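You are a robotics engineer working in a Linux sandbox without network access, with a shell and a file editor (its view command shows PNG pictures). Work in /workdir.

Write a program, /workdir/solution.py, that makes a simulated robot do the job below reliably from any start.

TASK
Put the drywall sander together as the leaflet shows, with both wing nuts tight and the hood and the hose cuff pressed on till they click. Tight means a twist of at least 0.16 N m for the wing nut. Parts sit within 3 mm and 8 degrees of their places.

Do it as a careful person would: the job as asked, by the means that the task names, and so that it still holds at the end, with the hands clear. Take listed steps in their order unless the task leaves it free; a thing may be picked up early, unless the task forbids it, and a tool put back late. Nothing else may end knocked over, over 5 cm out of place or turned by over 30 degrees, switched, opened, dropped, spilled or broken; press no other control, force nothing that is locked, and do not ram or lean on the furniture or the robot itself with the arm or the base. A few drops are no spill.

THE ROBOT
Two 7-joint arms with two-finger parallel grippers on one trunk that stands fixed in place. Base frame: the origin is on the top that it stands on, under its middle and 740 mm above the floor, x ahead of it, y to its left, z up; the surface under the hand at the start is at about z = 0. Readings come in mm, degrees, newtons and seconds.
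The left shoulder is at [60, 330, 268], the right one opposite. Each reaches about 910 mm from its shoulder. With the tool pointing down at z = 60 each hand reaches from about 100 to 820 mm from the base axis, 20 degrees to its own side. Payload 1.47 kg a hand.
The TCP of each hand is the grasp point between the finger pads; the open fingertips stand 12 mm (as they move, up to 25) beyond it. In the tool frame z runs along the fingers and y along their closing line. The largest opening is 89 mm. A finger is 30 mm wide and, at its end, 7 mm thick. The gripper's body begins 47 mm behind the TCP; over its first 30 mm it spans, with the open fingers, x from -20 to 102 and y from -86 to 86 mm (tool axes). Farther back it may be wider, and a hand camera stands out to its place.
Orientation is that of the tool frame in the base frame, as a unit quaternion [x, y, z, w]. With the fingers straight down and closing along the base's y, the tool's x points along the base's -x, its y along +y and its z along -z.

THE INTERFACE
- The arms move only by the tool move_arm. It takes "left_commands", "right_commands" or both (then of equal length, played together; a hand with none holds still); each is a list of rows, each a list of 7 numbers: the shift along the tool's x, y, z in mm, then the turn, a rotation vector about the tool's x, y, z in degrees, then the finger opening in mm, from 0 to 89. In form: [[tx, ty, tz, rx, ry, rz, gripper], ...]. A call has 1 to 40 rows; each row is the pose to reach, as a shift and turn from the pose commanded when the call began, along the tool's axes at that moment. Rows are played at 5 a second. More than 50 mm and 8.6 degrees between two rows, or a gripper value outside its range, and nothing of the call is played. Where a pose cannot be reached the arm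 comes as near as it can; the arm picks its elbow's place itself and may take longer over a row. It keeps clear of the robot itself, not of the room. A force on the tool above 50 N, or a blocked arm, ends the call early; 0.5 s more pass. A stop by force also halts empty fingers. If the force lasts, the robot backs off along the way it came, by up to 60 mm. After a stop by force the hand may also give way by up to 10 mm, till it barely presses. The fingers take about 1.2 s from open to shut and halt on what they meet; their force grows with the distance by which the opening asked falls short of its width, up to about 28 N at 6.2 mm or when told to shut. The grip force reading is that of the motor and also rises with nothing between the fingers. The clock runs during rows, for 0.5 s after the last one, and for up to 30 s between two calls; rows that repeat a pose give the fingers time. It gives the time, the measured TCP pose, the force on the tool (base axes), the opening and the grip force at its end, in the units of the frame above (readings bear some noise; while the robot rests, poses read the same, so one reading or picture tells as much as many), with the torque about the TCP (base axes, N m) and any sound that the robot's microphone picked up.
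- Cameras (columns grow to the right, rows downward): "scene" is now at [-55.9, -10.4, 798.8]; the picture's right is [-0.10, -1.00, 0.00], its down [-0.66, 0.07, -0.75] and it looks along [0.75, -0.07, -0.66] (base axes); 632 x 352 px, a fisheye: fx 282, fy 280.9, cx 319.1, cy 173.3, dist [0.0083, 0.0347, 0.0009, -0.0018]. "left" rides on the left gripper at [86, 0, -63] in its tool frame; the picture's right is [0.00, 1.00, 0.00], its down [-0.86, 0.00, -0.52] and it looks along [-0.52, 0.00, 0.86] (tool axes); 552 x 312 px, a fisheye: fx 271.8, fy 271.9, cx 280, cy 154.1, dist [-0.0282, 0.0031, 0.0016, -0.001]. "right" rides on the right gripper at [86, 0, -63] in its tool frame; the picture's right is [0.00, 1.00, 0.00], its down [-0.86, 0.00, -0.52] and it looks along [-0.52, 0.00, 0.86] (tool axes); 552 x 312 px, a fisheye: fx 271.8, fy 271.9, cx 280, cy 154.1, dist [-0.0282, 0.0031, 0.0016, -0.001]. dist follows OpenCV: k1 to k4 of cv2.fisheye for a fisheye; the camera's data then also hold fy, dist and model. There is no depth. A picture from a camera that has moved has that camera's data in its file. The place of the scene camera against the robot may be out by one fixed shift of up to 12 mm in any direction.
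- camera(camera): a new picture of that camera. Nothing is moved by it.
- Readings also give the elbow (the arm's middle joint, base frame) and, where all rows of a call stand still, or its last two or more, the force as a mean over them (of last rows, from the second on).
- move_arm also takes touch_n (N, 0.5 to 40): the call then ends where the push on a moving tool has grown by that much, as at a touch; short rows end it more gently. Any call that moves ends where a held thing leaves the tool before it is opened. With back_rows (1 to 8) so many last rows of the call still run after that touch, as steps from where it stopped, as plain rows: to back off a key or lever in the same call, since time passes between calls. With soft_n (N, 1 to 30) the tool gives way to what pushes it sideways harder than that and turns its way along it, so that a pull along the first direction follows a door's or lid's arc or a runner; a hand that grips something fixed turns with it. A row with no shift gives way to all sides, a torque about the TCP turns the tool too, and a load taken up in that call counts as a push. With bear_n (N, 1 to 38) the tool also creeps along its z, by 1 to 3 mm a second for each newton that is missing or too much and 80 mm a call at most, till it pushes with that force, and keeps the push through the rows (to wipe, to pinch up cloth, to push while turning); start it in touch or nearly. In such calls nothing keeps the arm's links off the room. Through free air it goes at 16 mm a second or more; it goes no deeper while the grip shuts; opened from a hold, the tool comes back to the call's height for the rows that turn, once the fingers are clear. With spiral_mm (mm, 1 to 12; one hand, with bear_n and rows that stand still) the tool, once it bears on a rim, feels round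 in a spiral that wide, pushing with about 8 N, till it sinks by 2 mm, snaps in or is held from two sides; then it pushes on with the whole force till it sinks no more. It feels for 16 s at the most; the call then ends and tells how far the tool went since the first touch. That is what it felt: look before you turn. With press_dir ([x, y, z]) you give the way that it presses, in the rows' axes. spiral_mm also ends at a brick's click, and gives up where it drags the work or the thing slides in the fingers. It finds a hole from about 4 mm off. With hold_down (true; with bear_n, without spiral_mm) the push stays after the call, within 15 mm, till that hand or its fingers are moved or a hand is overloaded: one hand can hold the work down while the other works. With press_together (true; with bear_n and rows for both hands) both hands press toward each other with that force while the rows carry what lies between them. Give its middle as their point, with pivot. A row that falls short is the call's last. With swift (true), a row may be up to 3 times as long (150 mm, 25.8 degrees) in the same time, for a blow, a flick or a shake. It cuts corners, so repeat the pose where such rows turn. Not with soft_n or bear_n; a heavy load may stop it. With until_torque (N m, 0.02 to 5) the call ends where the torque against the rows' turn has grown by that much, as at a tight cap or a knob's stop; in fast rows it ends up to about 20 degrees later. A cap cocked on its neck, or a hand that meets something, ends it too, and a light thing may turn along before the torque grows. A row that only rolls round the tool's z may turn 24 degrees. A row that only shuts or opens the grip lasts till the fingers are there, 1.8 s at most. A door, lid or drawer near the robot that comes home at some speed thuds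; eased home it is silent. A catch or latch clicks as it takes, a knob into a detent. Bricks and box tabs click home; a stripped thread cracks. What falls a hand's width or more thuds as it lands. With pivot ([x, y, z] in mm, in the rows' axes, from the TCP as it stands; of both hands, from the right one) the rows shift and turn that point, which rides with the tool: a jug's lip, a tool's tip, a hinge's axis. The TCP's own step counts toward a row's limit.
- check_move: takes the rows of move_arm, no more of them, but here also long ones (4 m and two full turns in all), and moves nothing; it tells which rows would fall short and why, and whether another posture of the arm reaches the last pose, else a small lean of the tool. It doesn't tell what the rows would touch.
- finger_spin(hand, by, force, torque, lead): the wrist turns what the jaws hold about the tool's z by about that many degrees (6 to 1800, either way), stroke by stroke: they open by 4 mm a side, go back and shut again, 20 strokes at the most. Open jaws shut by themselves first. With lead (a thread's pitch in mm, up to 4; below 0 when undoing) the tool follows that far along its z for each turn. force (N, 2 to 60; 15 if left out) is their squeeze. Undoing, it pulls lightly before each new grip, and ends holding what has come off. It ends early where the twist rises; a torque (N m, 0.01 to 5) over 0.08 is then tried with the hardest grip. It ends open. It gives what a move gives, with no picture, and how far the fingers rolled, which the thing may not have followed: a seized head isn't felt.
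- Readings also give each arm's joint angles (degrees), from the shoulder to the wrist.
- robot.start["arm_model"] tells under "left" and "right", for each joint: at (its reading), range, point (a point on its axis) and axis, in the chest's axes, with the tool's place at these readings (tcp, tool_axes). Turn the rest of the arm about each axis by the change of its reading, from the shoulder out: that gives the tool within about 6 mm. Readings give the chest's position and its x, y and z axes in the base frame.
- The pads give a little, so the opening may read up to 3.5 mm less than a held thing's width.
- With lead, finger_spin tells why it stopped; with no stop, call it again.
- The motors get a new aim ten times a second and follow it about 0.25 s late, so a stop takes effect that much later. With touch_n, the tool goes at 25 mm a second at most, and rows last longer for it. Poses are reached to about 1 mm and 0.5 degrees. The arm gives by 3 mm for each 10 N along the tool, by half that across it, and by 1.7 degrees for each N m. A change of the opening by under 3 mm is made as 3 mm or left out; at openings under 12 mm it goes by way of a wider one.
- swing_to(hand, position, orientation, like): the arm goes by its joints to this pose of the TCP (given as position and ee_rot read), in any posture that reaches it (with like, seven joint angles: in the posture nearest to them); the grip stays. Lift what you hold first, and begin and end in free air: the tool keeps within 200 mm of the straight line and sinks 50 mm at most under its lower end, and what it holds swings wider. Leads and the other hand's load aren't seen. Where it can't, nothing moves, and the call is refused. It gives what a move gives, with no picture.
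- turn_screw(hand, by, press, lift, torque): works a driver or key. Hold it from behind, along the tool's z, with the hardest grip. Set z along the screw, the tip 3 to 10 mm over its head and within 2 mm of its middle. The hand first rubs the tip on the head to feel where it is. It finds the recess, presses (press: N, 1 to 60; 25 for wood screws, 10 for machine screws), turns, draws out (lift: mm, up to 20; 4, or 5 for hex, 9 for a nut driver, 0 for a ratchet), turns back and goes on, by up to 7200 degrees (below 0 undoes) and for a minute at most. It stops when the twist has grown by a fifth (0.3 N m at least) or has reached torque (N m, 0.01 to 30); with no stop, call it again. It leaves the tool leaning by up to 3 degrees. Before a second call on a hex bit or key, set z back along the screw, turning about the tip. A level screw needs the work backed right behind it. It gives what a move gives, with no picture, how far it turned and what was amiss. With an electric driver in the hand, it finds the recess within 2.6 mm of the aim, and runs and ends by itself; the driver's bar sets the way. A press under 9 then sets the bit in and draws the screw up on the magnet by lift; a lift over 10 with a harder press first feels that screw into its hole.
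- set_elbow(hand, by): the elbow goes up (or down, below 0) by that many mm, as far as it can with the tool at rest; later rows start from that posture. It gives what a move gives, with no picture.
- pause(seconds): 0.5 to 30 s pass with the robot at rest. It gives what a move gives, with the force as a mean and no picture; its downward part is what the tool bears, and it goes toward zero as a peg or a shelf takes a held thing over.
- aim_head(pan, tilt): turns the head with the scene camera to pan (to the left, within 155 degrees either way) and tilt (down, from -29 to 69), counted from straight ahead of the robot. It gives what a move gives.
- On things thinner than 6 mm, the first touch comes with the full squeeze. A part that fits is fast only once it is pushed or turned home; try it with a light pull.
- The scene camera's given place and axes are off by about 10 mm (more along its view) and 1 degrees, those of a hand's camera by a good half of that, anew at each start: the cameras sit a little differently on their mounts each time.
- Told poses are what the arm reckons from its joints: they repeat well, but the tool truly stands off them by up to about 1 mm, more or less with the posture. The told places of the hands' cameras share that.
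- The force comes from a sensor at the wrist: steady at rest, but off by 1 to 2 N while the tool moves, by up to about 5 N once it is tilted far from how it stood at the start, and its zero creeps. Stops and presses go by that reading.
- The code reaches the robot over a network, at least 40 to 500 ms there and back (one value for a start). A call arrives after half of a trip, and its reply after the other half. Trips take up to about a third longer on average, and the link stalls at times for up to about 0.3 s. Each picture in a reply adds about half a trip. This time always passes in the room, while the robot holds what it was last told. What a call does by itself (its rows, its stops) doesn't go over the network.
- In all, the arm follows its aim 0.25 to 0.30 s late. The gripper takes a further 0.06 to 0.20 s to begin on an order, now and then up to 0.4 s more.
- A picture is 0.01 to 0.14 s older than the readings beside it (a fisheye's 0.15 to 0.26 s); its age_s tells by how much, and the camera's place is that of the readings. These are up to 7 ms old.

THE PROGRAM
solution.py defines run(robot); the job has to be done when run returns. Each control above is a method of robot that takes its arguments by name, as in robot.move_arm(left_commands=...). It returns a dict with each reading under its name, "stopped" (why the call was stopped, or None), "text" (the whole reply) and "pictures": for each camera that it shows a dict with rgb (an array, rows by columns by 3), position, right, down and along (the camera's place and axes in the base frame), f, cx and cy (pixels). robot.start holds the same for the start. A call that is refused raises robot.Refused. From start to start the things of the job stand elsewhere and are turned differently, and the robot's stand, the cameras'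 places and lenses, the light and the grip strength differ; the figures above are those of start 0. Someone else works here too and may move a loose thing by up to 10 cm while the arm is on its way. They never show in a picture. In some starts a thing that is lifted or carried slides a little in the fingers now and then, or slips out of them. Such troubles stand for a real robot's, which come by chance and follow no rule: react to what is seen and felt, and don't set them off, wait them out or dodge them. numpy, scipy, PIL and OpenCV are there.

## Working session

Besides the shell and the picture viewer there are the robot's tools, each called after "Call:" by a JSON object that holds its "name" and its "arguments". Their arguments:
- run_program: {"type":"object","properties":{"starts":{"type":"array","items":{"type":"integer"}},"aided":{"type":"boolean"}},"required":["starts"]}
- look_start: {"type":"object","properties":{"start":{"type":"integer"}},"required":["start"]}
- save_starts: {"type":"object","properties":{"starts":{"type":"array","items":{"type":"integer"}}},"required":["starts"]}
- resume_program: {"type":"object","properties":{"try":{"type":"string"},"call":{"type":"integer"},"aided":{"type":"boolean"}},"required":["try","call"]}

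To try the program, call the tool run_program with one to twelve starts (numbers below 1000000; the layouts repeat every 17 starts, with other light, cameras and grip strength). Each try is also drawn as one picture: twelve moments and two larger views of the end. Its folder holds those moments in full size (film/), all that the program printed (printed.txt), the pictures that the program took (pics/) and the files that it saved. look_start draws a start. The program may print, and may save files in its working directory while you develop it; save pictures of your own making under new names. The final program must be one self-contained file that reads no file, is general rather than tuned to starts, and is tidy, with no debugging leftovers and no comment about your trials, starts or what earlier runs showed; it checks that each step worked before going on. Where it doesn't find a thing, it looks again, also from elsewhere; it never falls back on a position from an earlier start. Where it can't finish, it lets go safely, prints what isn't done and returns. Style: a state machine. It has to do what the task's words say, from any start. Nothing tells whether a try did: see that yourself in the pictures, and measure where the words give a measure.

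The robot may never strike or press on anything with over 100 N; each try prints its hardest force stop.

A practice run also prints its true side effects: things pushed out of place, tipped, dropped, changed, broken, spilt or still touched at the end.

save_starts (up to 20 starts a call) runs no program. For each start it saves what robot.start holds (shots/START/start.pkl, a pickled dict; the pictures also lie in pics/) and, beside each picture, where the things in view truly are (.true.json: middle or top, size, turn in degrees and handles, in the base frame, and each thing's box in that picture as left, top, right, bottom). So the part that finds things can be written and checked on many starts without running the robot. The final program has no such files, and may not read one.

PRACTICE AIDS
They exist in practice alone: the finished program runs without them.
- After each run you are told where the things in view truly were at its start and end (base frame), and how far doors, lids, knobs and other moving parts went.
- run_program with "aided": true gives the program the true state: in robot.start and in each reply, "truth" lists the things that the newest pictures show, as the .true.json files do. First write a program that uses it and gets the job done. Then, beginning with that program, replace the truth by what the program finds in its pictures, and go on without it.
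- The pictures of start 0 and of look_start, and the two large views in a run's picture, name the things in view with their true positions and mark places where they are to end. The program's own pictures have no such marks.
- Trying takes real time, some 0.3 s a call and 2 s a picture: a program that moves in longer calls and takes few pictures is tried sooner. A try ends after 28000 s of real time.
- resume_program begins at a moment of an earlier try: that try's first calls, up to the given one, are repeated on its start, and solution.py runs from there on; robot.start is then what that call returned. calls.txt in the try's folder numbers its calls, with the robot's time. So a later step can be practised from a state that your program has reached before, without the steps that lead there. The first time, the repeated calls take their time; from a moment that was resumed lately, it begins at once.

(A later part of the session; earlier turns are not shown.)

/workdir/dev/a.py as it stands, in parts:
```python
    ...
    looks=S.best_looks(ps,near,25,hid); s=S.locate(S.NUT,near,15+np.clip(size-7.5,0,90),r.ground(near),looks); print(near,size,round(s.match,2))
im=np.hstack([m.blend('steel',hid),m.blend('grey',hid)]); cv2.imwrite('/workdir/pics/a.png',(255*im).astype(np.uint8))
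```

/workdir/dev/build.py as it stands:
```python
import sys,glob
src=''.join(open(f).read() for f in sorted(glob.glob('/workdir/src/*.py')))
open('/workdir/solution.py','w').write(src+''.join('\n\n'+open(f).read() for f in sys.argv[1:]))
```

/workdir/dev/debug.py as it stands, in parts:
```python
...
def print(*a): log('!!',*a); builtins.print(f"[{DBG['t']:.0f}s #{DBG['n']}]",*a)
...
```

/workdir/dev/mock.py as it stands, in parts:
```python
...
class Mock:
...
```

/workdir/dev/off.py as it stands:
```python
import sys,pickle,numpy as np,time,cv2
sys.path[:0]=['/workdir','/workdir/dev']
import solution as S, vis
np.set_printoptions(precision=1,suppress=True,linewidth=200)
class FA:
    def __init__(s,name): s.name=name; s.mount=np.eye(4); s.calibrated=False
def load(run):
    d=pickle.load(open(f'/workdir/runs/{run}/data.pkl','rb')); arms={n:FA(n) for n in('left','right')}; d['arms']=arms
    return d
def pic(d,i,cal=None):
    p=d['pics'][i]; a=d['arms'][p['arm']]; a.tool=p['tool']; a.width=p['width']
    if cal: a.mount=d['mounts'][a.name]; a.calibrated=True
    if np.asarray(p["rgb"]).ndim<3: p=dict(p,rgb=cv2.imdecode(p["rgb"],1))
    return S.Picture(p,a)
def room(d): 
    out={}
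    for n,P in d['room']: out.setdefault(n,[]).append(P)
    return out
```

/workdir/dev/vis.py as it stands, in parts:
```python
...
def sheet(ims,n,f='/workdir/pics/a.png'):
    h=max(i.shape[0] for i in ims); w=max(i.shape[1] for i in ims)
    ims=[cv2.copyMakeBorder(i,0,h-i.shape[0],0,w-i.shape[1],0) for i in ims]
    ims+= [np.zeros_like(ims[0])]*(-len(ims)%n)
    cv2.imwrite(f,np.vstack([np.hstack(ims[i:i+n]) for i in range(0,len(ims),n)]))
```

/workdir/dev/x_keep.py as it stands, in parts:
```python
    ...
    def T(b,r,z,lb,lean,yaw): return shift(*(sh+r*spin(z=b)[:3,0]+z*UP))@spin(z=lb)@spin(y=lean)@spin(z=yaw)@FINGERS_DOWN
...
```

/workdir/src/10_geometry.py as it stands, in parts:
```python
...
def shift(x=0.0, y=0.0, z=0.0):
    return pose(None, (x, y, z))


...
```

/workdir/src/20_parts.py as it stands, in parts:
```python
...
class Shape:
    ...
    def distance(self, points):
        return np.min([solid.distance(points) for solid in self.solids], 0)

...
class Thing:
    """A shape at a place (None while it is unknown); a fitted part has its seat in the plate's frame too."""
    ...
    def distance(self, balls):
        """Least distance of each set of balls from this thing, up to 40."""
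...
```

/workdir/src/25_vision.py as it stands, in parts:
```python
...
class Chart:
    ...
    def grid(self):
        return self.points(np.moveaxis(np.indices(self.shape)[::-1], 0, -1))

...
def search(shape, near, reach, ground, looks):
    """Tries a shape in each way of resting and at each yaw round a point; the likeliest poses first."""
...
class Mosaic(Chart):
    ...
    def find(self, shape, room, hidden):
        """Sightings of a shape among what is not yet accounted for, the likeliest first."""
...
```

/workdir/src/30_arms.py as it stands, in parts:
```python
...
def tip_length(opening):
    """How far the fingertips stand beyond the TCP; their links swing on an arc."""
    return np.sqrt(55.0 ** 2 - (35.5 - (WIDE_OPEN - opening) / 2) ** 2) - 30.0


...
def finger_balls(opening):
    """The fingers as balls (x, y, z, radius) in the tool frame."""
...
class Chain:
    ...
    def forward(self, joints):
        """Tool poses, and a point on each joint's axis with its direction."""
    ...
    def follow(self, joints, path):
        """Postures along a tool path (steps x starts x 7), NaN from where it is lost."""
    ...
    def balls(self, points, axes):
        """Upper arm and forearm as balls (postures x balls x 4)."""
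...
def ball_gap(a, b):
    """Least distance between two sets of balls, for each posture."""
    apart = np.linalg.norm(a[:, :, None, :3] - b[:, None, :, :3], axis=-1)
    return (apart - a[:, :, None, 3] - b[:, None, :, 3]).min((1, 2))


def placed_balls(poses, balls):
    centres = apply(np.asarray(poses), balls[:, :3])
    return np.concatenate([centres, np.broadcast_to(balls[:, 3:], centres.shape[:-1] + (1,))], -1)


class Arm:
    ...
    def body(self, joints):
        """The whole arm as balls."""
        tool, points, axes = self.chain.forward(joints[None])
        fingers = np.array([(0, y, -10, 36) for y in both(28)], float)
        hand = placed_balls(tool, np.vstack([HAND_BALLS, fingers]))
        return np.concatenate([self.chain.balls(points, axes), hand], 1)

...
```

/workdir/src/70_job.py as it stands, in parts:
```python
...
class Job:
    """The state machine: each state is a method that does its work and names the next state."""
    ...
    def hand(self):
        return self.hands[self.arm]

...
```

```bash
cd /workdir && export OMP_NUM_THREADS=1 && python3 dev/build.py && cat > dev/keep.py <<'E'
from pl import *
import re,collections
d=pickle.load(open('/workdir/runs/043_start4/keep.pkl','rb')); j=S.Job(mock.Mock(S,4)); arms={a.name:a for a in j.cell.arms}
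print(collections.Counter((o['arm'],re.sub(r'[\d.]+','',o['text'][o['text'].find('('):].split(';')[0])) for o in d['out']))
rows=[]
for o in d['out']:
    a=arms[o['arm']]; Q=a.chain.follow(o['q'][None],list(o['path']))[:,0]
    m=re.search(r'\(row (\d+): ([^;]*)',o['text']); n=int(m.group(1))-1 if m else len(Q)
    for i in range(min(n+1,len(Q))):
        if np.isnan(Q[i,0]): break
        rows.append(dict(arm=o['arm'],q=Q[i],T=o['path'][i],bad=m.group(2) if i==n else '',opening=o['opening'],other=o['other'],last=i==n-1))
pickle.dump(rows,open('/tmp/keep_rows.pkl','wb'))
base=S.Thing(S.ARM_BASE,S.shift(60,-330))
for arm in('right','left'):
  print(arm)
  for r in [r for r in rows if r['arm']==arm and r['bad']][::3][:45]:
    a=arms[arm]; T=r['T']; tool,pts,ax=a.chain.forward(r['q'][None]); links=a.chain.balls(pts,ax); hand=S.placed_balls(T[None],S.HAND_BALLS); fing=S.placed_balls(T[None],S.finger_balls(r['opening']))
    own=links[:,:4] if arm=='right' else arms['right'].chain.balls(*arms['right'].chain.forward(r['other'][None])[1:])
    k=np.argmin([S.ball_gap(hand[:,i:i+1],own)[0] for i in range(hand.shape[1])])
    print(r['bad'][14:40],r['q'].round(),'o',r['opening'],'base: hand %.0f fing %.0f'%(base.distance(hand)[0],base.distance(fing)[0]),'upper: hand %.0f (%d) fore %.0f'%(S.ball_gap(hand,own)[0],k,S.ball_gap(links[:,-3:],own)[0]),'z %.0f'%T[2,3])
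E
cd dev; python3 keep.py
```

```text
Counter({('right', "(row : the arm would meet the robot's body"): 225, ('left', "(row : the arm would meet the robot's body"): 73, ('left', '(row : the arm would meet the other arm'): 70, ('right', 'h'): 21, ('left', 'h'): 7})
right
meet the robot's body [-84. -27.  15. 169.  14.  78. 135.] o 0.0 base: hand 6 fing 24 upper: hand 14 (17) fore 47 z 92
meet the robot's body [-66. -58.  16. 181.  17.  79. 115.] o 0.0 base: hand 11 fing 23 upper: hand 21 (9) fore -9 z 86
meet the robot's body [-67. -43.  15. 171.   7.  84.  71.] o 0.0 base: hand 26 fing 6 upper: hand 16 (5) fore 41 z 116
meet the robot's body [-56. -68.  15. 180.   4.  86.  61.] o 0.0 base: hand 14 fing 4 upper: hand 5 (23) fore -0 z 111
meet the robot's body [-74. -49.   9. 179.  13.  75.  55.] o 0.0 base: hand 24 fing 7 upper: hand 31 (5) fore 5 z 83
meet the robot's body [-69. -47.   9. 180.  13.  71.  -3.] o 0.0 base: hand 25 fing 23 upper: hand 27 (23) fore -3 z 71
meet the robot's body [-70. -42.  10. 178.   7.  71.  -6.] o 0.0 base: hand 33 fing 21 upper: hand 31 (21) fore 11 z 73
meet the robot's body [-59. -26.  17. 173.   3.  66. -39.] o 0.0 base: hand 40 fing 23 upper: hand 55 (21) fore 30 z 60
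meet the robot's body [-64. -40.   5. 175.   6.  74. -63.] o 0.0 base: hand 34 fing 22 upper: hand 37 (1) fore 24 z 84
meet the robot's body [-56. -28.   9. 166.   3.  85. -98.] o 0.0 base: hand 37 fing 16 upper: hand 30 (0) fore 69 z 117
meet the robot's body [-65. -20.   5. 166.   8.  78. -74.] o 0.0 base: hand 40 fing 22 upper: hand 51 (1) fore 67 z 92
meet the robot's body [ -60.  -31.    4.  174.   -0.   68. -156.] o 0.0 base: hand 2 fing 27 upper: hand 15 (15) fore 35 z 69
meet the robot's body [ -60.  -36.   10.  169.    2.   81. -125.] o 0.0 base: hand 40 fing 20 upper: hand 23 (15) fore 52 z 110
meet the robot's body [-45. -47.  73. 167.  31.  78. 102.] o 0.0 base: hand 40 fing 33 upper: hand 49 (17) fore 29 z 66
meet the robot's body [-57. -30.  81. 166.  25.  69.  87.] o 0.0 base: hand 40 fing 18 upper: hand 74 (5) fore 36 z 42
meet the robot's body [-43. -51.  49. 172.  27.  83.  57.] o 0.0 base: hand 31 fing 10 upper: hand 25 (5) fore 16 z 90
meet the robot's body [-75. -27.  66. 163.  24.  79.  88.] o 0.0 base: hand 40 fing 28 upper: hand 58 (5) fore 50 z 74
meet the robot's body [-21. -68.  37. 176.  23.  91.   5.] o 0.0 base: hand 24 fing 18 upper: hand -7 (23) fore 4 z 115
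meet the robot's body [-43. -44.  53. 171.  25.  77.  34.] o 0.0 base: hand 40 fing 28 upper: hand 44 (23) fore 20 z 77
meet the robot's body [-29. -57.  32. 177.  22.  80. -39.] o 0.0 base: hand 34 fing 33 upper: hand 14 (21) fore 2 z 94
meet the robot's body [-22. -47.  47. 174.  22.  73. -27.] o 0.0 base: hand 40 fing 34 upper: hand 33 (21) fore 9 z 77
meet the robot's body [-46. -44.  36. 166.  20.  91. -40.] o 0.0 base: hand 40 fing 21 upper: hand 11 (20) fore 48 z 128
meet the robot's body [-38. -51.  33. 175.  24.  80. -55.] o 0.0 base: hand 37 fing 29 upper: hand 21 (21) fore 9 z 92
meet the robot's body [-28. -23.  50. 165.   8.  75. -96.] o 0.0 base: hand 40 fing 29 upper: hand 53 (1) fore 53 z 80
meet the robot's body [ -28.  -47.   24.  180.   25.   73. -146.] o 0.0 base: hand 25 fing 10 upper: hand 31 (15) fore -10 z 68
meet the robot's body [ -26.  -55.   24.  180.   25.   77. -143.] o 0.0 base: hand 26 fing 11 upper: hand 29 (7) fore -13 z 78
meet the robot's body [  8. -43.  50. 172.  29.  78.  96.] o 0.0 base: hand 38 fing 24 upper: hand 42 (5) fore 15 z 73
meet the robot's body [-13. -15.  48. 165.  19.  73.  73.] o 0.0 base: hand 40 fing 23 upper: hand 60 (5) fore 48 z 62
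meet the robot's body [  7. -47.  46. 171.  24.  82.  76.] o 0.0 base: hand 33 fing 13 upper: hand 25 (5) fore 23 z 93
meet the robot's body [ 10. -56.  34. 175.  25.  88.  37.] o 0.0 base: hand 19 fing 2 upper: hand 11 (5) fore 8 z 103
meet the robot's body [ 18. -78.  25. 180.  18.  93.  -9.] o 0.0 base: hand 13 fing 18 upper: hand -17 (23) fore -8 z 117
meet the robot's body [  6. -14.  40. 166.   7.  67. -30.] o 0.0 base: hand 40 fing 24 upper: hand 69 (20) fore 53 z 53
meet the robot's body [ 18. -59.  22. 174.  14.  90. -69.] o 0.0 base: hand 22 fing 12 upper: hand -2 (1) fore 22 z 126
meet the robot's body [  37.  -66.   21.  181.   10.   83. -138.] o 0.0 base: hand 7 fing 21 upper: hand 4 (15) fore -7 z 101
meet the robot's body [ 12. -33.  27. 167.  12.  85. -94.] o 0.0 base: hand 34 fing 14 upper: hand 23 (1) fore 53 z 112
meet the robot's body [  29.  -49.   21.  173.   10.   79. -165.] o 0.0 base: hand 4 fing 40 upper: hand -16 (15) fore 30 z 113
meet the robot's body [  12.  -20.   17.  163.    7.   85. -161.] o 0.0 base: hand 26 fing 11 upper: hand -6 (14) fore 75 z 113
meet the robot's body [-86.  -7.  44. 163.  -7.  69. 104.] o 50.0 base: hand 40 fing 19 upper: hand 78 (5) fore 68 z 57
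meet the robot's body [-89. -31.  25. 172.  15.  69.  74.] o 50.0 base: hand 40 fing 19 upper: hand 53 (5) fore 31 z 72
meet the robot's body [-68. -49.  29. 170.  10.  85.  36.] o 50.0 base: hand 40 fing 16 upper: hand 14 (22) fore 38 z 125
meet the robot's body [-85. -32.  20. 167.  13.  81.  36.] o 50.0 base: hand 40 fing 19 upper: hand 41 (22) fore 56 z 108
meet the robot's body [-76. -48.  15. 176.  11.  78. -14.] o 50.0 base: hand 31 fing 27 upper: hand 17 (21) fore 14 z 93
meet the robot's body [-70. -15.  32. 164.  -1.  72. -48.] o 50.0 base: hand 40 fing 21 upper: hand 74 (1) fore 66 z 73
meet the robot's body [-84.  -4.  16. 162.   9.  70. -57.] o 50.0 base: hand 40 fing 26 upper: hand 93 (1) fore 78 z 53
meet the robot's body [-62. -54.  18. 172.  10.  82. -96.] o 50.0 base: hand 39 fing 12 upper: hand 17 (1) fore 31 z 124
left
meet the other arm [ 77.  30.  -1.  99.  24.  37. -44.] o 0.0 base: hand 40 fing 29 upper: hand 12 (5) fore 33 z 118
meet the other arm [ 80.  30.  -4. 101.  21.  34. -41.] o 0.0 base: hand 40 fing 35 upper: hand 14 (5) fore 34 z 123
meet the robot's body [ 78.  38.   0.  99.  27.  30. -38.] o 0.0 base: hand 26 fing 10 upper: hand 27 (9) fore 16 z 51
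meet the other arm [83. 35. -8. 98. 27. 33. -8.] o 0.0 base: hand 40 fing 25 upper: hand 19 (9) fore 27 z 92
meet the other arm [ 84.  37.  -6. 100.  38.  28.   5.] o 0.0 base: hand 23 fing 12 upper: hand 22 (9) fore 11 z 55
meet the other arm [ 99.  37. -19. 106.  51.  18.  92.] o 0.0 base: hand 27 fing 40 upper: hand 29 (11) fore 15 z 49
meet the robot's body [72. 36. -1. 95. 62. 49. 28.] o 0.0 base: hand 40 fing 25 upper: hand 31 (22) fore 74 z 105
meet the other arm [ 89.  38. -17.  94.  54.  46.  96.] o 0.0 base: hand 40 fing 31 upper: hand 17 (21) fore 29 z 89
meet the other arm [104.  31. -28. 108.  66.  27. 154.] o 0.0 base: hand 40 fing 27 upper: hand 17 (1) fore 34 z 113
meet the robot's body [ 97.  33. -18. 109.  79.  23. 118.] o 0.0 base: hand 22 fing 3 upper: hand 30 (21) fore 26 z 75
meet the other arm [  42.   43.   42.   89.  -13.   47. -138.] o 0.0 base: hand 40 fing 40 upper: hand 16 (15) fore 65 z 127
meet the other arm [  48.   40.   33.   98.   -9.   34. -104.] o 0.0 base: hand -2 fing 40 upper: hand 1 (15) fore 58 z 89
meet the other arm [  35.   41.   41.   96.    5.   38. -110.] o 0.0 base: hand 40 fing 40 upper: hand 14 (14) fore 116 z 127
meet the other arm [ 32.  15.  42. 130.  27.  27. -80.] o 0.0 base: hand 40 fing 40 upper: hand 34 (14) fore 147 z 112
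meet the other arm [ 30.  19.  54. 136.  59.  -0. -91.] o 0.0 base: hand 40 fing 40 upper: hand 28 (16) fore 135 z 105
meet the other arm [ 45.  25.  35. 116.  12.  34. -14.] o 0.0 base: hand 36 fing 40 upper: hand 18 (17) fore 86 z 103
meet the robot's body [ 32.  38.  46. 112.  36.  30. -31.] o 0.0 base: hand 40 fing 17 upper: hand 32 (5) fore 100 z 105
meet the robot's body [ 26.  40.  63. 125.  69.  -0. -53.] o 0.0 base: hand 40 fing 20 upper: hand 52 (5) fore 94 z 84
meet the other arm [ 59.  26.  24. 119.  12.  19.  99.] o 0.0 base: hand 30 fing 28 upper: hand 15 (23) fore 81 z 71
meet the robot's body [ 76.  26.   8. 124.  10.   5. 118.] o 0.0 base: hand 25 fing 24 upper: hand 18 (23) fore 95 z 64
meet the robot's body [ 50.  32.  33. 118.  24.  20. 104.] o 0.0 base: hand 33 fing 19 upper: hand 33 (23) fore 74 z 53
meet the robot's body [ 50.  35.  33. 119.  40.   9. 161.] o 0.0 base: hand 35 fing 16 upper: hand 58 (1) fore 71 z 43
meet the other arm [ 54.  23.  27. 118.   8.  28. 172.] o 0.0 base: hand 40 fing 40 upper: hand 15 (21) fore 83 z 96
meet the robot's body [  21.   54.   75.  127.   60.  -23. -164.] o 0.0 base: hand 40 fing 17 upper: hand 41 (14) fore 97 z 88
meet the robot's body [ 43.  41.  37.  95.  21.  36. -78.] o 50.0 base: hand 36 fing 22 upper: hand -6 (16) fore 78 z 126
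meet the other arm [ 45.  40.  33.  94.   9.  41. -87.] o 50.0 base: hand 20 fing 40 upper: hand -4 (17) fore 83 z 105
meet the other arm [ 58.  32.  23. 112.  28.  10. -24.] o 50.0 base: hand 35 fing 8 upper: hand 24 (5) fore 58 z 93
meet the robot's body [61. 36. 16. 91. 21. 47.  1.] o 50.0 base: hand 36 fing 11 upper: hand 8 (5) fore 46 z 118
meet the robot's body [68. 40.  8. 90. 21. 44. 28.] o 50.0 base: hand 40 fing 34 upper: hand 27 (23) fore 33 z 79
meet the robot's body [72. 34.  5. 99. 43. 32. 68.] o 50.0 base: hand 40 fing 30 upper: hand 18 (21) fore 40 z 97
meet the other arm [ 86.  34.  -9. 106.  31.  22.  94.] o 50.0 base: hand 39 fing 40 upper: hand 32 (21) fore 30 z 61
meet the robot's body [77. 34. -3. 96. 37. 41. 98.] o 50.0 base: hand 40 fing 27 upper: hand 11 (21) fore 35 z 103
meet the robot's body [ 84.  33.  -7. 105.  52.  25. 143.] o 50.0 base: hand 39 fing 12 upper: hand 31 (1) fore 32 z 84
meet the robot's body [ 89.  36. -14.  97.  32.  39. 147.] o 50.0 base: hand 36 fing 12 upper: hand 18 (7) fore 20 z 83
meet the robot's body [  32.   52.   50.   98.   -9.   30. -162.] o 50.0 base: hand 40 fing 33 upper: hand 52 (1) fore 91 z 74
meet the other arm [  38.   38.   41.  102.   -5.   28. -131.] o 50.0 base: hand 33 fing 40 upper: hand 10 (15) fore 83 z 125
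meet the robot's body [ 49.  43.  31.  93.  -2.  39. -98.] o 50.0 base: hand 3 fing 40 upper: hand 9 (15) fore 58 z 77
meet the robot's body [ 37.  38.  50. 124.  49.  -3. -90.] o 50.0 base: hand 4 fing 20 upper: hand 11 (17) fore 86 z 59
meet the other arm [ 35.  11.  38. 129.  22.  31. -75.] o 50.0 base: hand 40 fing 40 upper: hand 31 (14) fore 147 z 129
meet the other arm [ 65.  27.  17. 120.   2.  19.  21.] o 50.0 base: hand 31 fing 11 upper: hand 25 (9) fore 83 z 55
meet the robot's body [ 45.  33.  36. 112.  15.  32. -43.] o 50.0 base: hand -4 fing 24 upper: hand 5 (17) fore 74 z 76
meet the other arm [ 64.  24.  17. 123.   1.  17.  59.] o 50.0 base: hand 40 fing 25 upper: hand 37 (9) fore 99 z 65
meet the robot's body [ 67.  25.  26. 129.  43. -14.  96.] o 50.0 base: hand 40 fing 24 upper: hand 25 (23) fore 110 z 83
meet the robot's body [ 62.  26.  23. 123.  22.   8. 133.] o 50.0 base: hand 34 fing 18 upper: hand 21 (21) fore 87 z 70
meet the other arm [ 52.  21.  29. 121.   9.  28. 119.] o 50.0 base: hand 40 fing 40 upper: hand 21 (23) fore 96 z 96
```

```bash
cd /workdir/dev && export OMP_NUM_THREADS=1 && cat > keep2.py <<'E'
from pl import *
import matplotlib; matplotlib.use('Agg'); import matplotlib.pyplot as plt
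rows=pickle.load(open('/tmp/keep_rows.pkl','rb')); j=S.Job(mock.Mock(S,4)); arms={a.name:a for a in j.cell.arms}
fig,ax=plt.subplots(1,3,figsize=(15,6))
for r in rows:
    if not(r['bad'] or r['last']): continue
    T=r['T']; o=r['opening']; a=arms[r['arm']]
    hand=S.placed_balls(T[None],S.HAND_BALLS)[0]; fing=S.placed_balls(T[None],S.finger_balls(o))[0]
    rad=lambda b:np.linalg.norm(b[:,:2]-(60,-330),axis=1)-b[:,3]
    f=rad(fing); h=rad(hand); k=0 if r['arm']=='right' else 1
    if r['bad']:
        ax[k].plot(f.min(),h.min(),'rx' if 'body' in r['bad'] else 'mx')
        if f.min()<h.min(): ax[2].plot(f.min(),fing[f.argmin(),2],'rx' if k==0 else 'mx')
    else:
        ax[k].plot(f.min(),h.min(),'g.')
        if f.min()<h.min(): ax[2].plot(f.min(),fing[f.argmin(),2],'g.')
for a in ax: a.grid()
plt.savefig('/workdir/pics/a.png',dpi=80)
E
python3 keep2.py
```

```text
Traceback (most recent call last):
  File "/workdir/dev/keep2.py", line 2, in <module>
    import matplotlib; matplotlib.use('Agg'); import matplotlib.pyplot as plt
    ^^^^^^^^^^^^^^^^^
ModuleNotFoundError: No module named 'matplotlib'
```

View /workdir/pics/a.png

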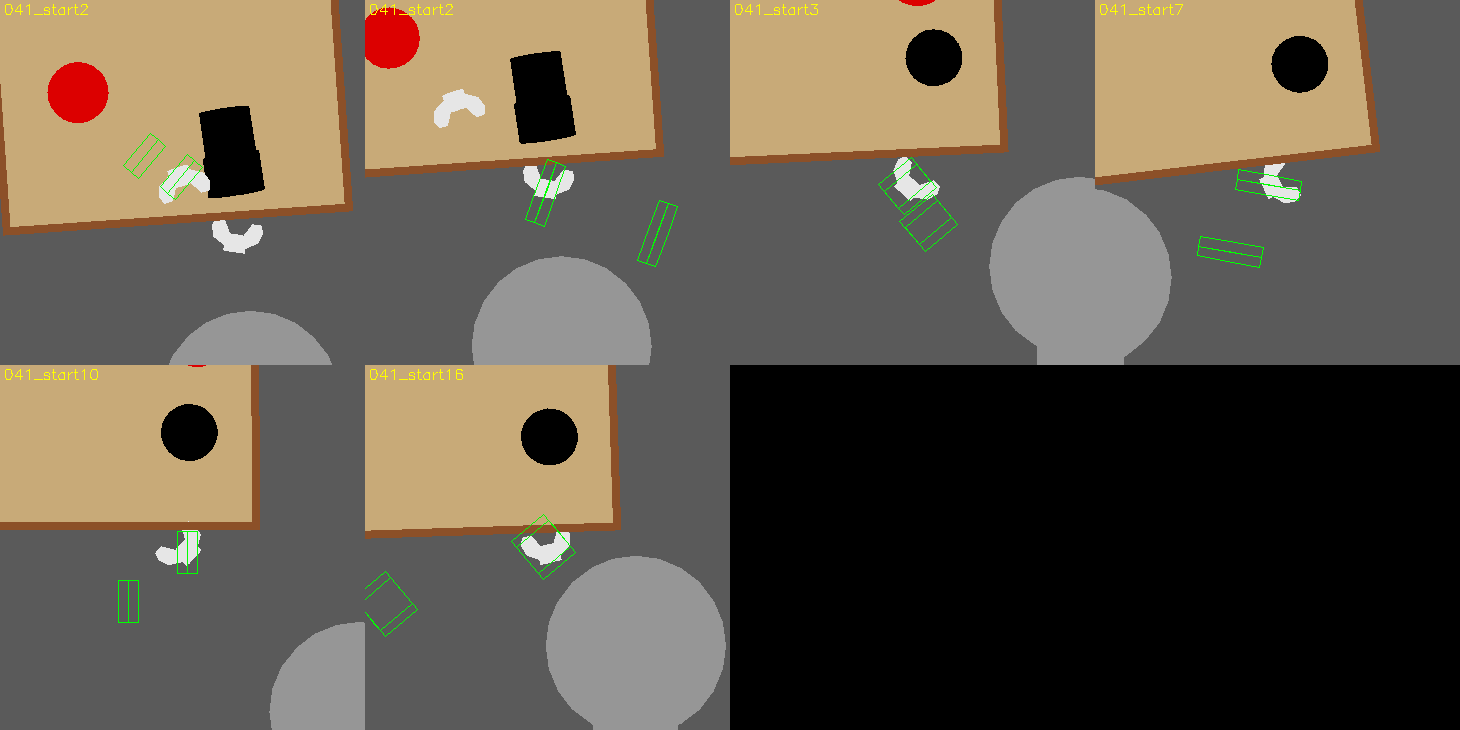

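```bash
cd /workdir/dev && export OMP_NUM_THREADS=1 && cat > keep2.py <<'E'
from pl import *
rows=pickle.load(open('/tmp/keep_rows.pkl','rb')); j=S.Job(mock.Mock(S,4)); arms={a.name:a for a in j.cell.arms}
ims=[np.full((450,450,3),255,np.uint8) for _ in range(3)]
for k,im in enumerate(ims):
    for v in range(40,160,20):
        cv2.line(im,((v-30)*4,0),((v-30)*4,450),(220,220,220)); cv2.putText(im,str(v),((v-30)*4,445),0,.4,0)
    for v in range(0,160,20):
        y=450-((v-30)*4 if k<2 else v*3); cv2.line(im,(0,y),(450,y),(220,220,220)); cv2.putText(im,str(v),(0,y),0,.4,0)
def dot(k,x,y,c): cv2.circle(ims[k],(int((x-30)*4),int(450-((y-30)*4 if k<2 else y*3))),2,c,-1)
for r in rows:
    if not(r['bad'] or r['last']): continue
    T=r['T']; o=r['opening']; a=arms[r['arm']]
    hand=S.placed_balls(T[None],S.HAND_BALLS)[0]; fing=S.placed_balls(T[None],S.finger_balls(o))[0]
    rad=lambda b:np.linalg.norm(b[:,:2]-(60,-330),axis=1)-b[:,3]
    f=rad(fing); h=rad(hand); k=0 if r['arm']=='right' else 1
    c=(0,160,0) if not r['bad'] else (0,0,255) if 'body' in r['bad'] else (255,0,255)
    dot(k,f.min(),h.min(),c)
    if f.min()<h.min()-15 and (k==0 or 'other' not in r['bad']): dot(2,f.min(),fing[f.argmin(),2],c)
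vis.sheet(ims,3)
E
python3 keep2.py
```

```text
(no output)
```

View /workdir/pics/a.png

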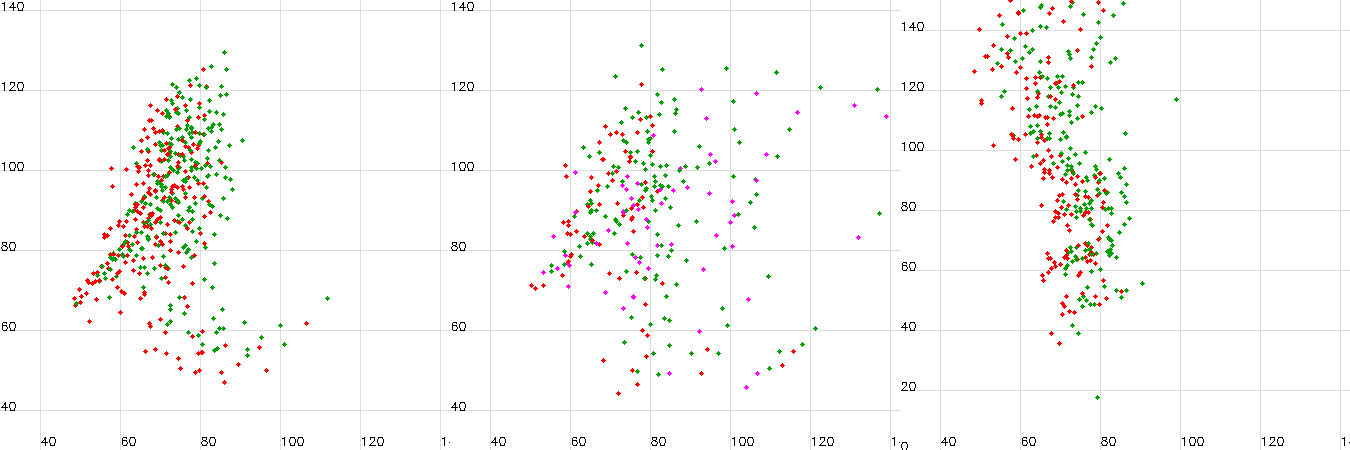

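```bash
cd /workdir/dev && export OMP_NUM_THREADS=1 && cat > keep3.py <<'E'
from pl import *
from scipy.optimize import differential_evolution as de
rows=pickle.load(open('/tmp/keep_rows.pkl','rb'))
rows=[r for r in rows if (r['bad'] or r['last'])]
sel=[]
for k,r in enumerate(rows):
    bad=r['bad'] or (rows[k+1]['bad'] if k+1<len(rows) else '')
    hand=S.placed_balls(r['T'][None],S.HAND_BALLS)[0]
    if 'body' in bad and (np.linalg.norm(hand[:,:2]-(60,-330),axis=1)-hand[:,3]).min()>70: sel.append(r)
T=np.array([r['T'] for r in sel]); o=np.array([r['opening'] for r in sel]); bad=np.array([bool(r['bad']) for r in sel]); print(len(sel))
tip=S.tip_length(o)
def dist(x):
    a,b,a2,b2,r2,R,z1,cx,cy,w=x
    P=[]
    for s in(-1,1):
        for sx in (-1,1): P.append((np.c_[sx*w+0*o,s*(o/2+a),tip-b],0))
        P.append((np.c_[0*o,s*(o/2+a2),tip-b2],r2))
    d=[]
    for p,r in P:
        q=np.einsum('nij,nj->ni',T[:,:3,:3],p)+T[:,:3,3]
        d.append(np.hypot(np.hypot(q[:,0]-60-cx,q[:,1]+330-cy),np.maximum(q[:,2]-z1,0))-r-R)
    return np.min(d,0)
def cost(x): d=dist(x); return np.log1p(np.exp(np.where(bad,d,-d)/1.0)).mean()
r=de(cost,[(0,25),(-5,30),(0,40),(20,70),(0,25),(60,120),(0,160),(-30,10),(-10,10),(0,15)],seed=0,maxiter=150,tol=1e-3)
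print(r.x,r.fun); d=dist(r.x); print(np.percentile(d[bad],[5,50,90,97,100]),np.percentile(d[~bad],[0,3,10,50,95]))
E
python3 keep3.py
```

```text
510
[ 0.  18.7 27.  69.5  5.  87.  86.  10.  -0.6  6.5] 0.6122466867167322
[-8.2 -2.3  1.6  4.   7.8] [-7.8 -4.2 -1.8  3.1  8.3]
```

```bash
cd /workdir && grep -v -e 'mount' -e confirm -e ' grip ' -e check: -e blocked -e stopped runs/042_start16/log.txt | cut -c1-150 | tail -n +22 | grep -e measured -e '!!' -e 'plan' | head -40; grep -e blocked -e check runs/042_start10/log.txt | cut -c1-170 | tail -22
```

```text
[297s c45 #215] measured r wing nut [ 127.1 -257.9    9.1] yaw -65.6 tilt 88 err [-0.9 -0.9  1.1] true yaw 130.0 tilt 82 match 0.76
[297s c48 #215] plan r slide [-41.  112.8   0. ] (array([-34.6,  20. ,   0. ]), np.float64(149.99999999999994)) 3s
[370s c52 #245] measured r wing nut [ 126.4 -255.5    8.8] yaw -60.8 tilt 87 err [-0.6 -0.5  0.8] true yaw 132.0 tilt 83 match 0.78
[370s c59 #245] plan r slide [-54.6  65.1   0. ] (array([-34.6,  20. ,   0. ]), np.float64(-30.000000000000025)) 7s
[417s c63 #275] measured r wing nut [ 125.9 -254.7    9.3] yaw -61.1 tilt 88 err [-1.1 -0.7  1.3] true yaw 134.0 tilt 83 match 0.69
[417s c78 #275] plan r slide [-73.6  42.5   0. ] (array([-39.4,   6.9,   0. ]), np.float64(169.99999999999997)) 16s
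[458s c80 #284] !! measure: the right arm reaches none of the poses asked
[461s c82 #285] plan r places 3 w 21/37 lean 30 tool [-17.4 -11.6  10.5] [ 199.9 -109.    15. ] tilt 88 room 2.5 2s
[483s c85 #303] measured r wing nut [ 123.8 -253.5    7.4] yaw -73.2 tilt 91 err [-0.2 -0.5  0.4] true yaw 108.0 tilt 90 match 0.84
[483s c97 #303] plan r slide [-103.9   60.     0. ] (array([-41.6,  24. ,   0. ]), np.float64(149.99999999999997)) 13s
[518s c98 #317] measured r wing nut [ 122.8 -252.6    7.6] yaw -69.5 tilt 90 err [-0.2 -0.6  0.6] true yaw 109.0 tilt 90 match 0.81
[518s c112 #317] plan r slide [-103.9   60.     0. ] (array([-41.6,  24. ,   0. ]), np.float64(-30.00000000000003)) 13s
[565s c113 #339] measured r wing nut [ 121.9 -251.3    7.5] yaw -84.4 tilt 94 err [-0.1 -0.3  0.5] true yaw 108.0 tilt 90 match 0.92
[565s c129 #339] plan r slide [-73.6  42.5   0. ] (array([-39.4,   6.9,   0. ]), np.float64(-10.000000000000014)) 16s
[620s c133 #368] measured r wing nut [ 120.4 -250.3    8.5] yaw -82.4 tilt 93 err [ 0.4 -0.3  1.5] true yaw 107.0 tilt 90 match 0.78
[620s c151 #368] plan r slide [-73.6  42.5   0. ] (array([-39.4,   6.9,   0. ]), np.float64(169.99999999999997)) 19s
[662s c152 #380] !! slide: the wing nut does not come to stand as it should
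[664s c153 #381] plan r places 3 w 21/32 lean 36 tool [-19.6 -10.   10.5] [ 196.1 -114.2   15.1] tilt 93 room 2.5 2s
[678s c154 #389] measured r wing nut [ 112.7 -250.     7.5] yaw 111.1 tilt 93 err [-0.3 -1.   0.5] true yaw -78.0 tilt 90 match 0.82
[678s c156 #389] plan r places 3 w 21/28 lean 36 tool [-18.1  18.4  10.4] [ 197.7 -111.2   14. ] tilt 93 room 2.5 2s
[688s c157 #396] !! pick: no clear way for the right arm
[688s c157 #396] !! not done: wing nut, wing nut
[697s c157 #399] !! cpu 157 swings 23 slid slid slid slid slid slid slid slid slid
[282s c67 #175]    check: (row 7: the arm would meet the other arm; short by 4.0 mm and 4.0 degrees; no clear posture reaches the last pose from here; it does with the to
[286s c67 #179]    check: (row 7: the arm would meet the other arm; short by 6.0 mm and 7.0 degrees; no clear posture reaches the last pose from here; it does with the to
[286s c67 #180]    check: (row 7: the arm would meet the other arm; short by 4.0 mm and 5.0 degrees; no clear posture reaches the last pose from here; it does with the to
[286s c67 #181]    check: (row 6: the arm would meet the other arm; short by 6.0 mm and 7.0 degrees; no clear posture reaches the last pose from here; it does with the to
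[286s c67 #182]    check: (row 15: the arm would meet the other arm; short by 21.0 mm and 2.0 degrees; no clear posture reaches the last pose from here; it does with the 
[291s c68 #186]    check: (row 7: the arm would meet the other arm; short by 6.0 mm and 6.0 degrees; no clear posture reaches the last pose from here; it does with the to
[291s c68 #187]    check: (row 7: the arm would meet the other arm; short by 6.0 mm and 6.0 degrees; no clear posture reaches the last pose from here; it does with the to
[291s c68 #188]    check: (row 5: the arm would meet the other arm; short by 6.0 mm and 7.0 degrees; no clear posture reaches the last pose from here; it does with the to
[291s c68 #189]    check: (row 5: the arm would meet the other arm; short by 6.0 mm and 7.0 degrees; no clear posture reaches the last pose from here; it does with the to
[291s c68 #190]    check: (row 14: the arm would meet the other arm; short by 21.0 mm and 2.0 degrees; no clear posture reaches the last pose from here; it does with the 
[291s c68 #191]    check: (row 14: the arm would meet the other arm; short by 21.0 mm and 2.0 degrees; no clear posture reaches the last pose from here; it does with the 
[291s c68 #192]    check: (row 17: the arm would meet the other arm; short by 21.0 mm and 6.0 degrees; no clear posture reaches the last pose from here; it does with the 
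[291s c69 #193]    check: (row 26: the arm would meet the other arm; short by 17.0 mm and 7.0 degrees; no clear posture reaches the last pose from here; it does with the 
[291s c69 #193]    blocked: no clear way for the left arm [-13.4  13.1  92.  134.2 -26.6  32.2  23.4] [ 162.  -201.6  112.6] [ 2.4  9.4 -0. ] 166
[302s c74 #195]    check: (row 6: the arm would meet the other arm; short by 12.0 mm and 6.0 degrees; another posture of the arm reaches the last pose)
[302s c74 #196]    check: (row 5: the arm would meet the other arm; short by 9.0 mm and 6.0 degrees; another posture of the arm reaches the last pose)
[302s c75 #197]    check: (row 12: the arm would meet the other arm; short by 23.0 mm and 2.0 degrees; another posture of the arm reaches the last pose)
[302s c75 #198]    check: (row 2: the arm would meet the other arm; short by 3.0 mm and 3.0 degrees; another posture of the arm reaches the last pose)
[302s c76 #199]    check: (row 25: the arm would meet the other arm; short by 10.0 mm and 7.0 degrees; another posture of the arm reaches the last pose)
[302s c76 #200]    check: (row 25: the arm would meet the other arm; short by 10.0 mm and 7.0 degrees; no clear posture reaches the last pose from here; it does with the 
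[302s c76 #201]    check: (row 30: the arm would meet the other arm; short by 7.0 mm and 3.0 degrees; another posture of the arm reaches the last pose)
[302s c76 #201]    blocked: no clear way for the left arm [-13.2  13.1  91.9 134.2 -26.4  32.2  23.4] [ 171.5 -211.4   86.3] [-6.9  4.   0. ] 150
```

```bash
cd /workdir/dev && export OMP_NUM_THREADS=1 && cat > keep4.py <<'E'
from pl import *
from scipy.optimize import differential_evolution as de
rows=pickle.load(open('/tmp/keep_rows.pkl','rb')); j=S.Job(mock.Mock(S,4)); L,R=j.cell.arms
rows=[r for r in rows if (r['bad'] or r['last'])]
out=[]
for r in rows:
    if r['arm']=='left' and 'other' in r['bad']:
        a=L.body(r['q'])[0]; b=R.body(r['other'])[0]
        D=np.linalg.norm(a[:,None,:3]-b[:,:3],axis=-1)-a[:,None,3]-b[:,3]; i,k=np.unravel_index(D.argmin(),D.shape); out.append((int(k),int(i),int(D.min())))
print(sorted(out))
sel=[]
for k,r in enumerate(rows):
    bad=r['bad'] or (rows[k+1]['bad'] if k+1<len(rows) else '')
    hand=S.placed_balls(r['T'][None],S.HAND_BALLS)[0]
    if 'body' in bad and (np.linalg.norm(hand[:,:2]-(60,-330),axis=1)-hand[:,3]).min()>70: sel.append(r)
T=np.array([r['T'] for r in sel]); o=np.array([r['opening'] for r in sel]); bad=np.array([bool(r['bad']) for r in sel]); print(len(sel))
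def dist(x):
    a,b,ko,hx,hy,R,z1,cx,cy,w=x
    d=[]
    for s in(-1,1):
      for sx in(-1,1):
        p=np.c_[sx*w+0*o,s*(ko*o/2+a),b+0*o]
        q=np.einsum('nij,nj->ni',T[:,:3,:3],p)+T[:,:3,3]
        d.append(np.linalg.norm(np.maximum(np.c_[np.abs(q[:,0]-60-cx)-hx,np.abs(q[:,1]+330-cy)-hy,q[:,2]-z1],0),axis=1)-R)
    return np.min(d,0)
def cost(x): d=dist(x); return np.log1p(np.exp(np.where(bad,d,-d)/1.0)).mean()
r=de(cost,[(0,50),(-30,30),(0,1),(0,80),(0,80),(10,120),(0,160),(-40,30),(-10,10),(0,20)],seed=0,maxiter=200,tol=1e-3)
print(r.x,r.fun); d=dist(r.x); print(np.percentile(d[bad],[5,50,90,97,100]),np.percentile(d[~bad],[0,3,10,50,95]))
E
python3 keep4.py
```

```text
[(0, 11, 10), (0, 11, 13), (0, 11, 15), (0, 11, 17), (0, 11, 20), (0, 11, 29), (0, 13, 13), (0, 13, 15), (0, 13, 16), (0, 13, 27), (0, 17, 5), (0, 17, 11), (0, 17, 13), (0, 17, 18), (0, 17, 20), (0, 17, 21), (0, 17, 24), (0, 17, 28), (0, 19, 3), (0, 21, 18), (0, 21, 24), (0, 21, 25), (0, 21, 36), (0, 26, 13), (0, 26, 30), (0, 26, 34), (0, 27, -10), (0, 27, 0), (0, 27, 6), (0, 27, 9), (0, 27, 11), (0, 27, 12), (0, 27, 14), (0, 27, 15), (0, 28, 11), (0, 28, 28), (0, 28, 30), (0, 28, 30), (0, 28, 31), (0, 29, -7), (0, 29, -6), (0, 29, -6), (0, 29, -4), (0, 29, 2), (0, 29, 4), (0, 29, 8), (0, 29, 18), (0, 29, 30), (0, 29, 32), (0, 32, 16), (0, 32, 17), (0, 32, 21), (0, 32, 26), (0, 33, 9), (0, 33, 11), (0, 33, 14), (0, 33, 17), (0, 34, 12), (0, 34, 18), (0, 34, 19), (0, 35, 9), (0, 35, 9), (0, 35, 11), (0, 35, 12), (0, 35, 13), (0, 35, 14), (0, 35, 15), (0, 35, 18), (0, 35, 21), (1, 11, 26)]
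510
[  0.    3.    1.   49.8   0.   85.2  84.8 -33.8  -0.9   5. ] 0.6119519572430209
[-7.6 -2.4  1.8  5.6 17.1] [-8.2 -3.6 -1.   3.   8. ]
```

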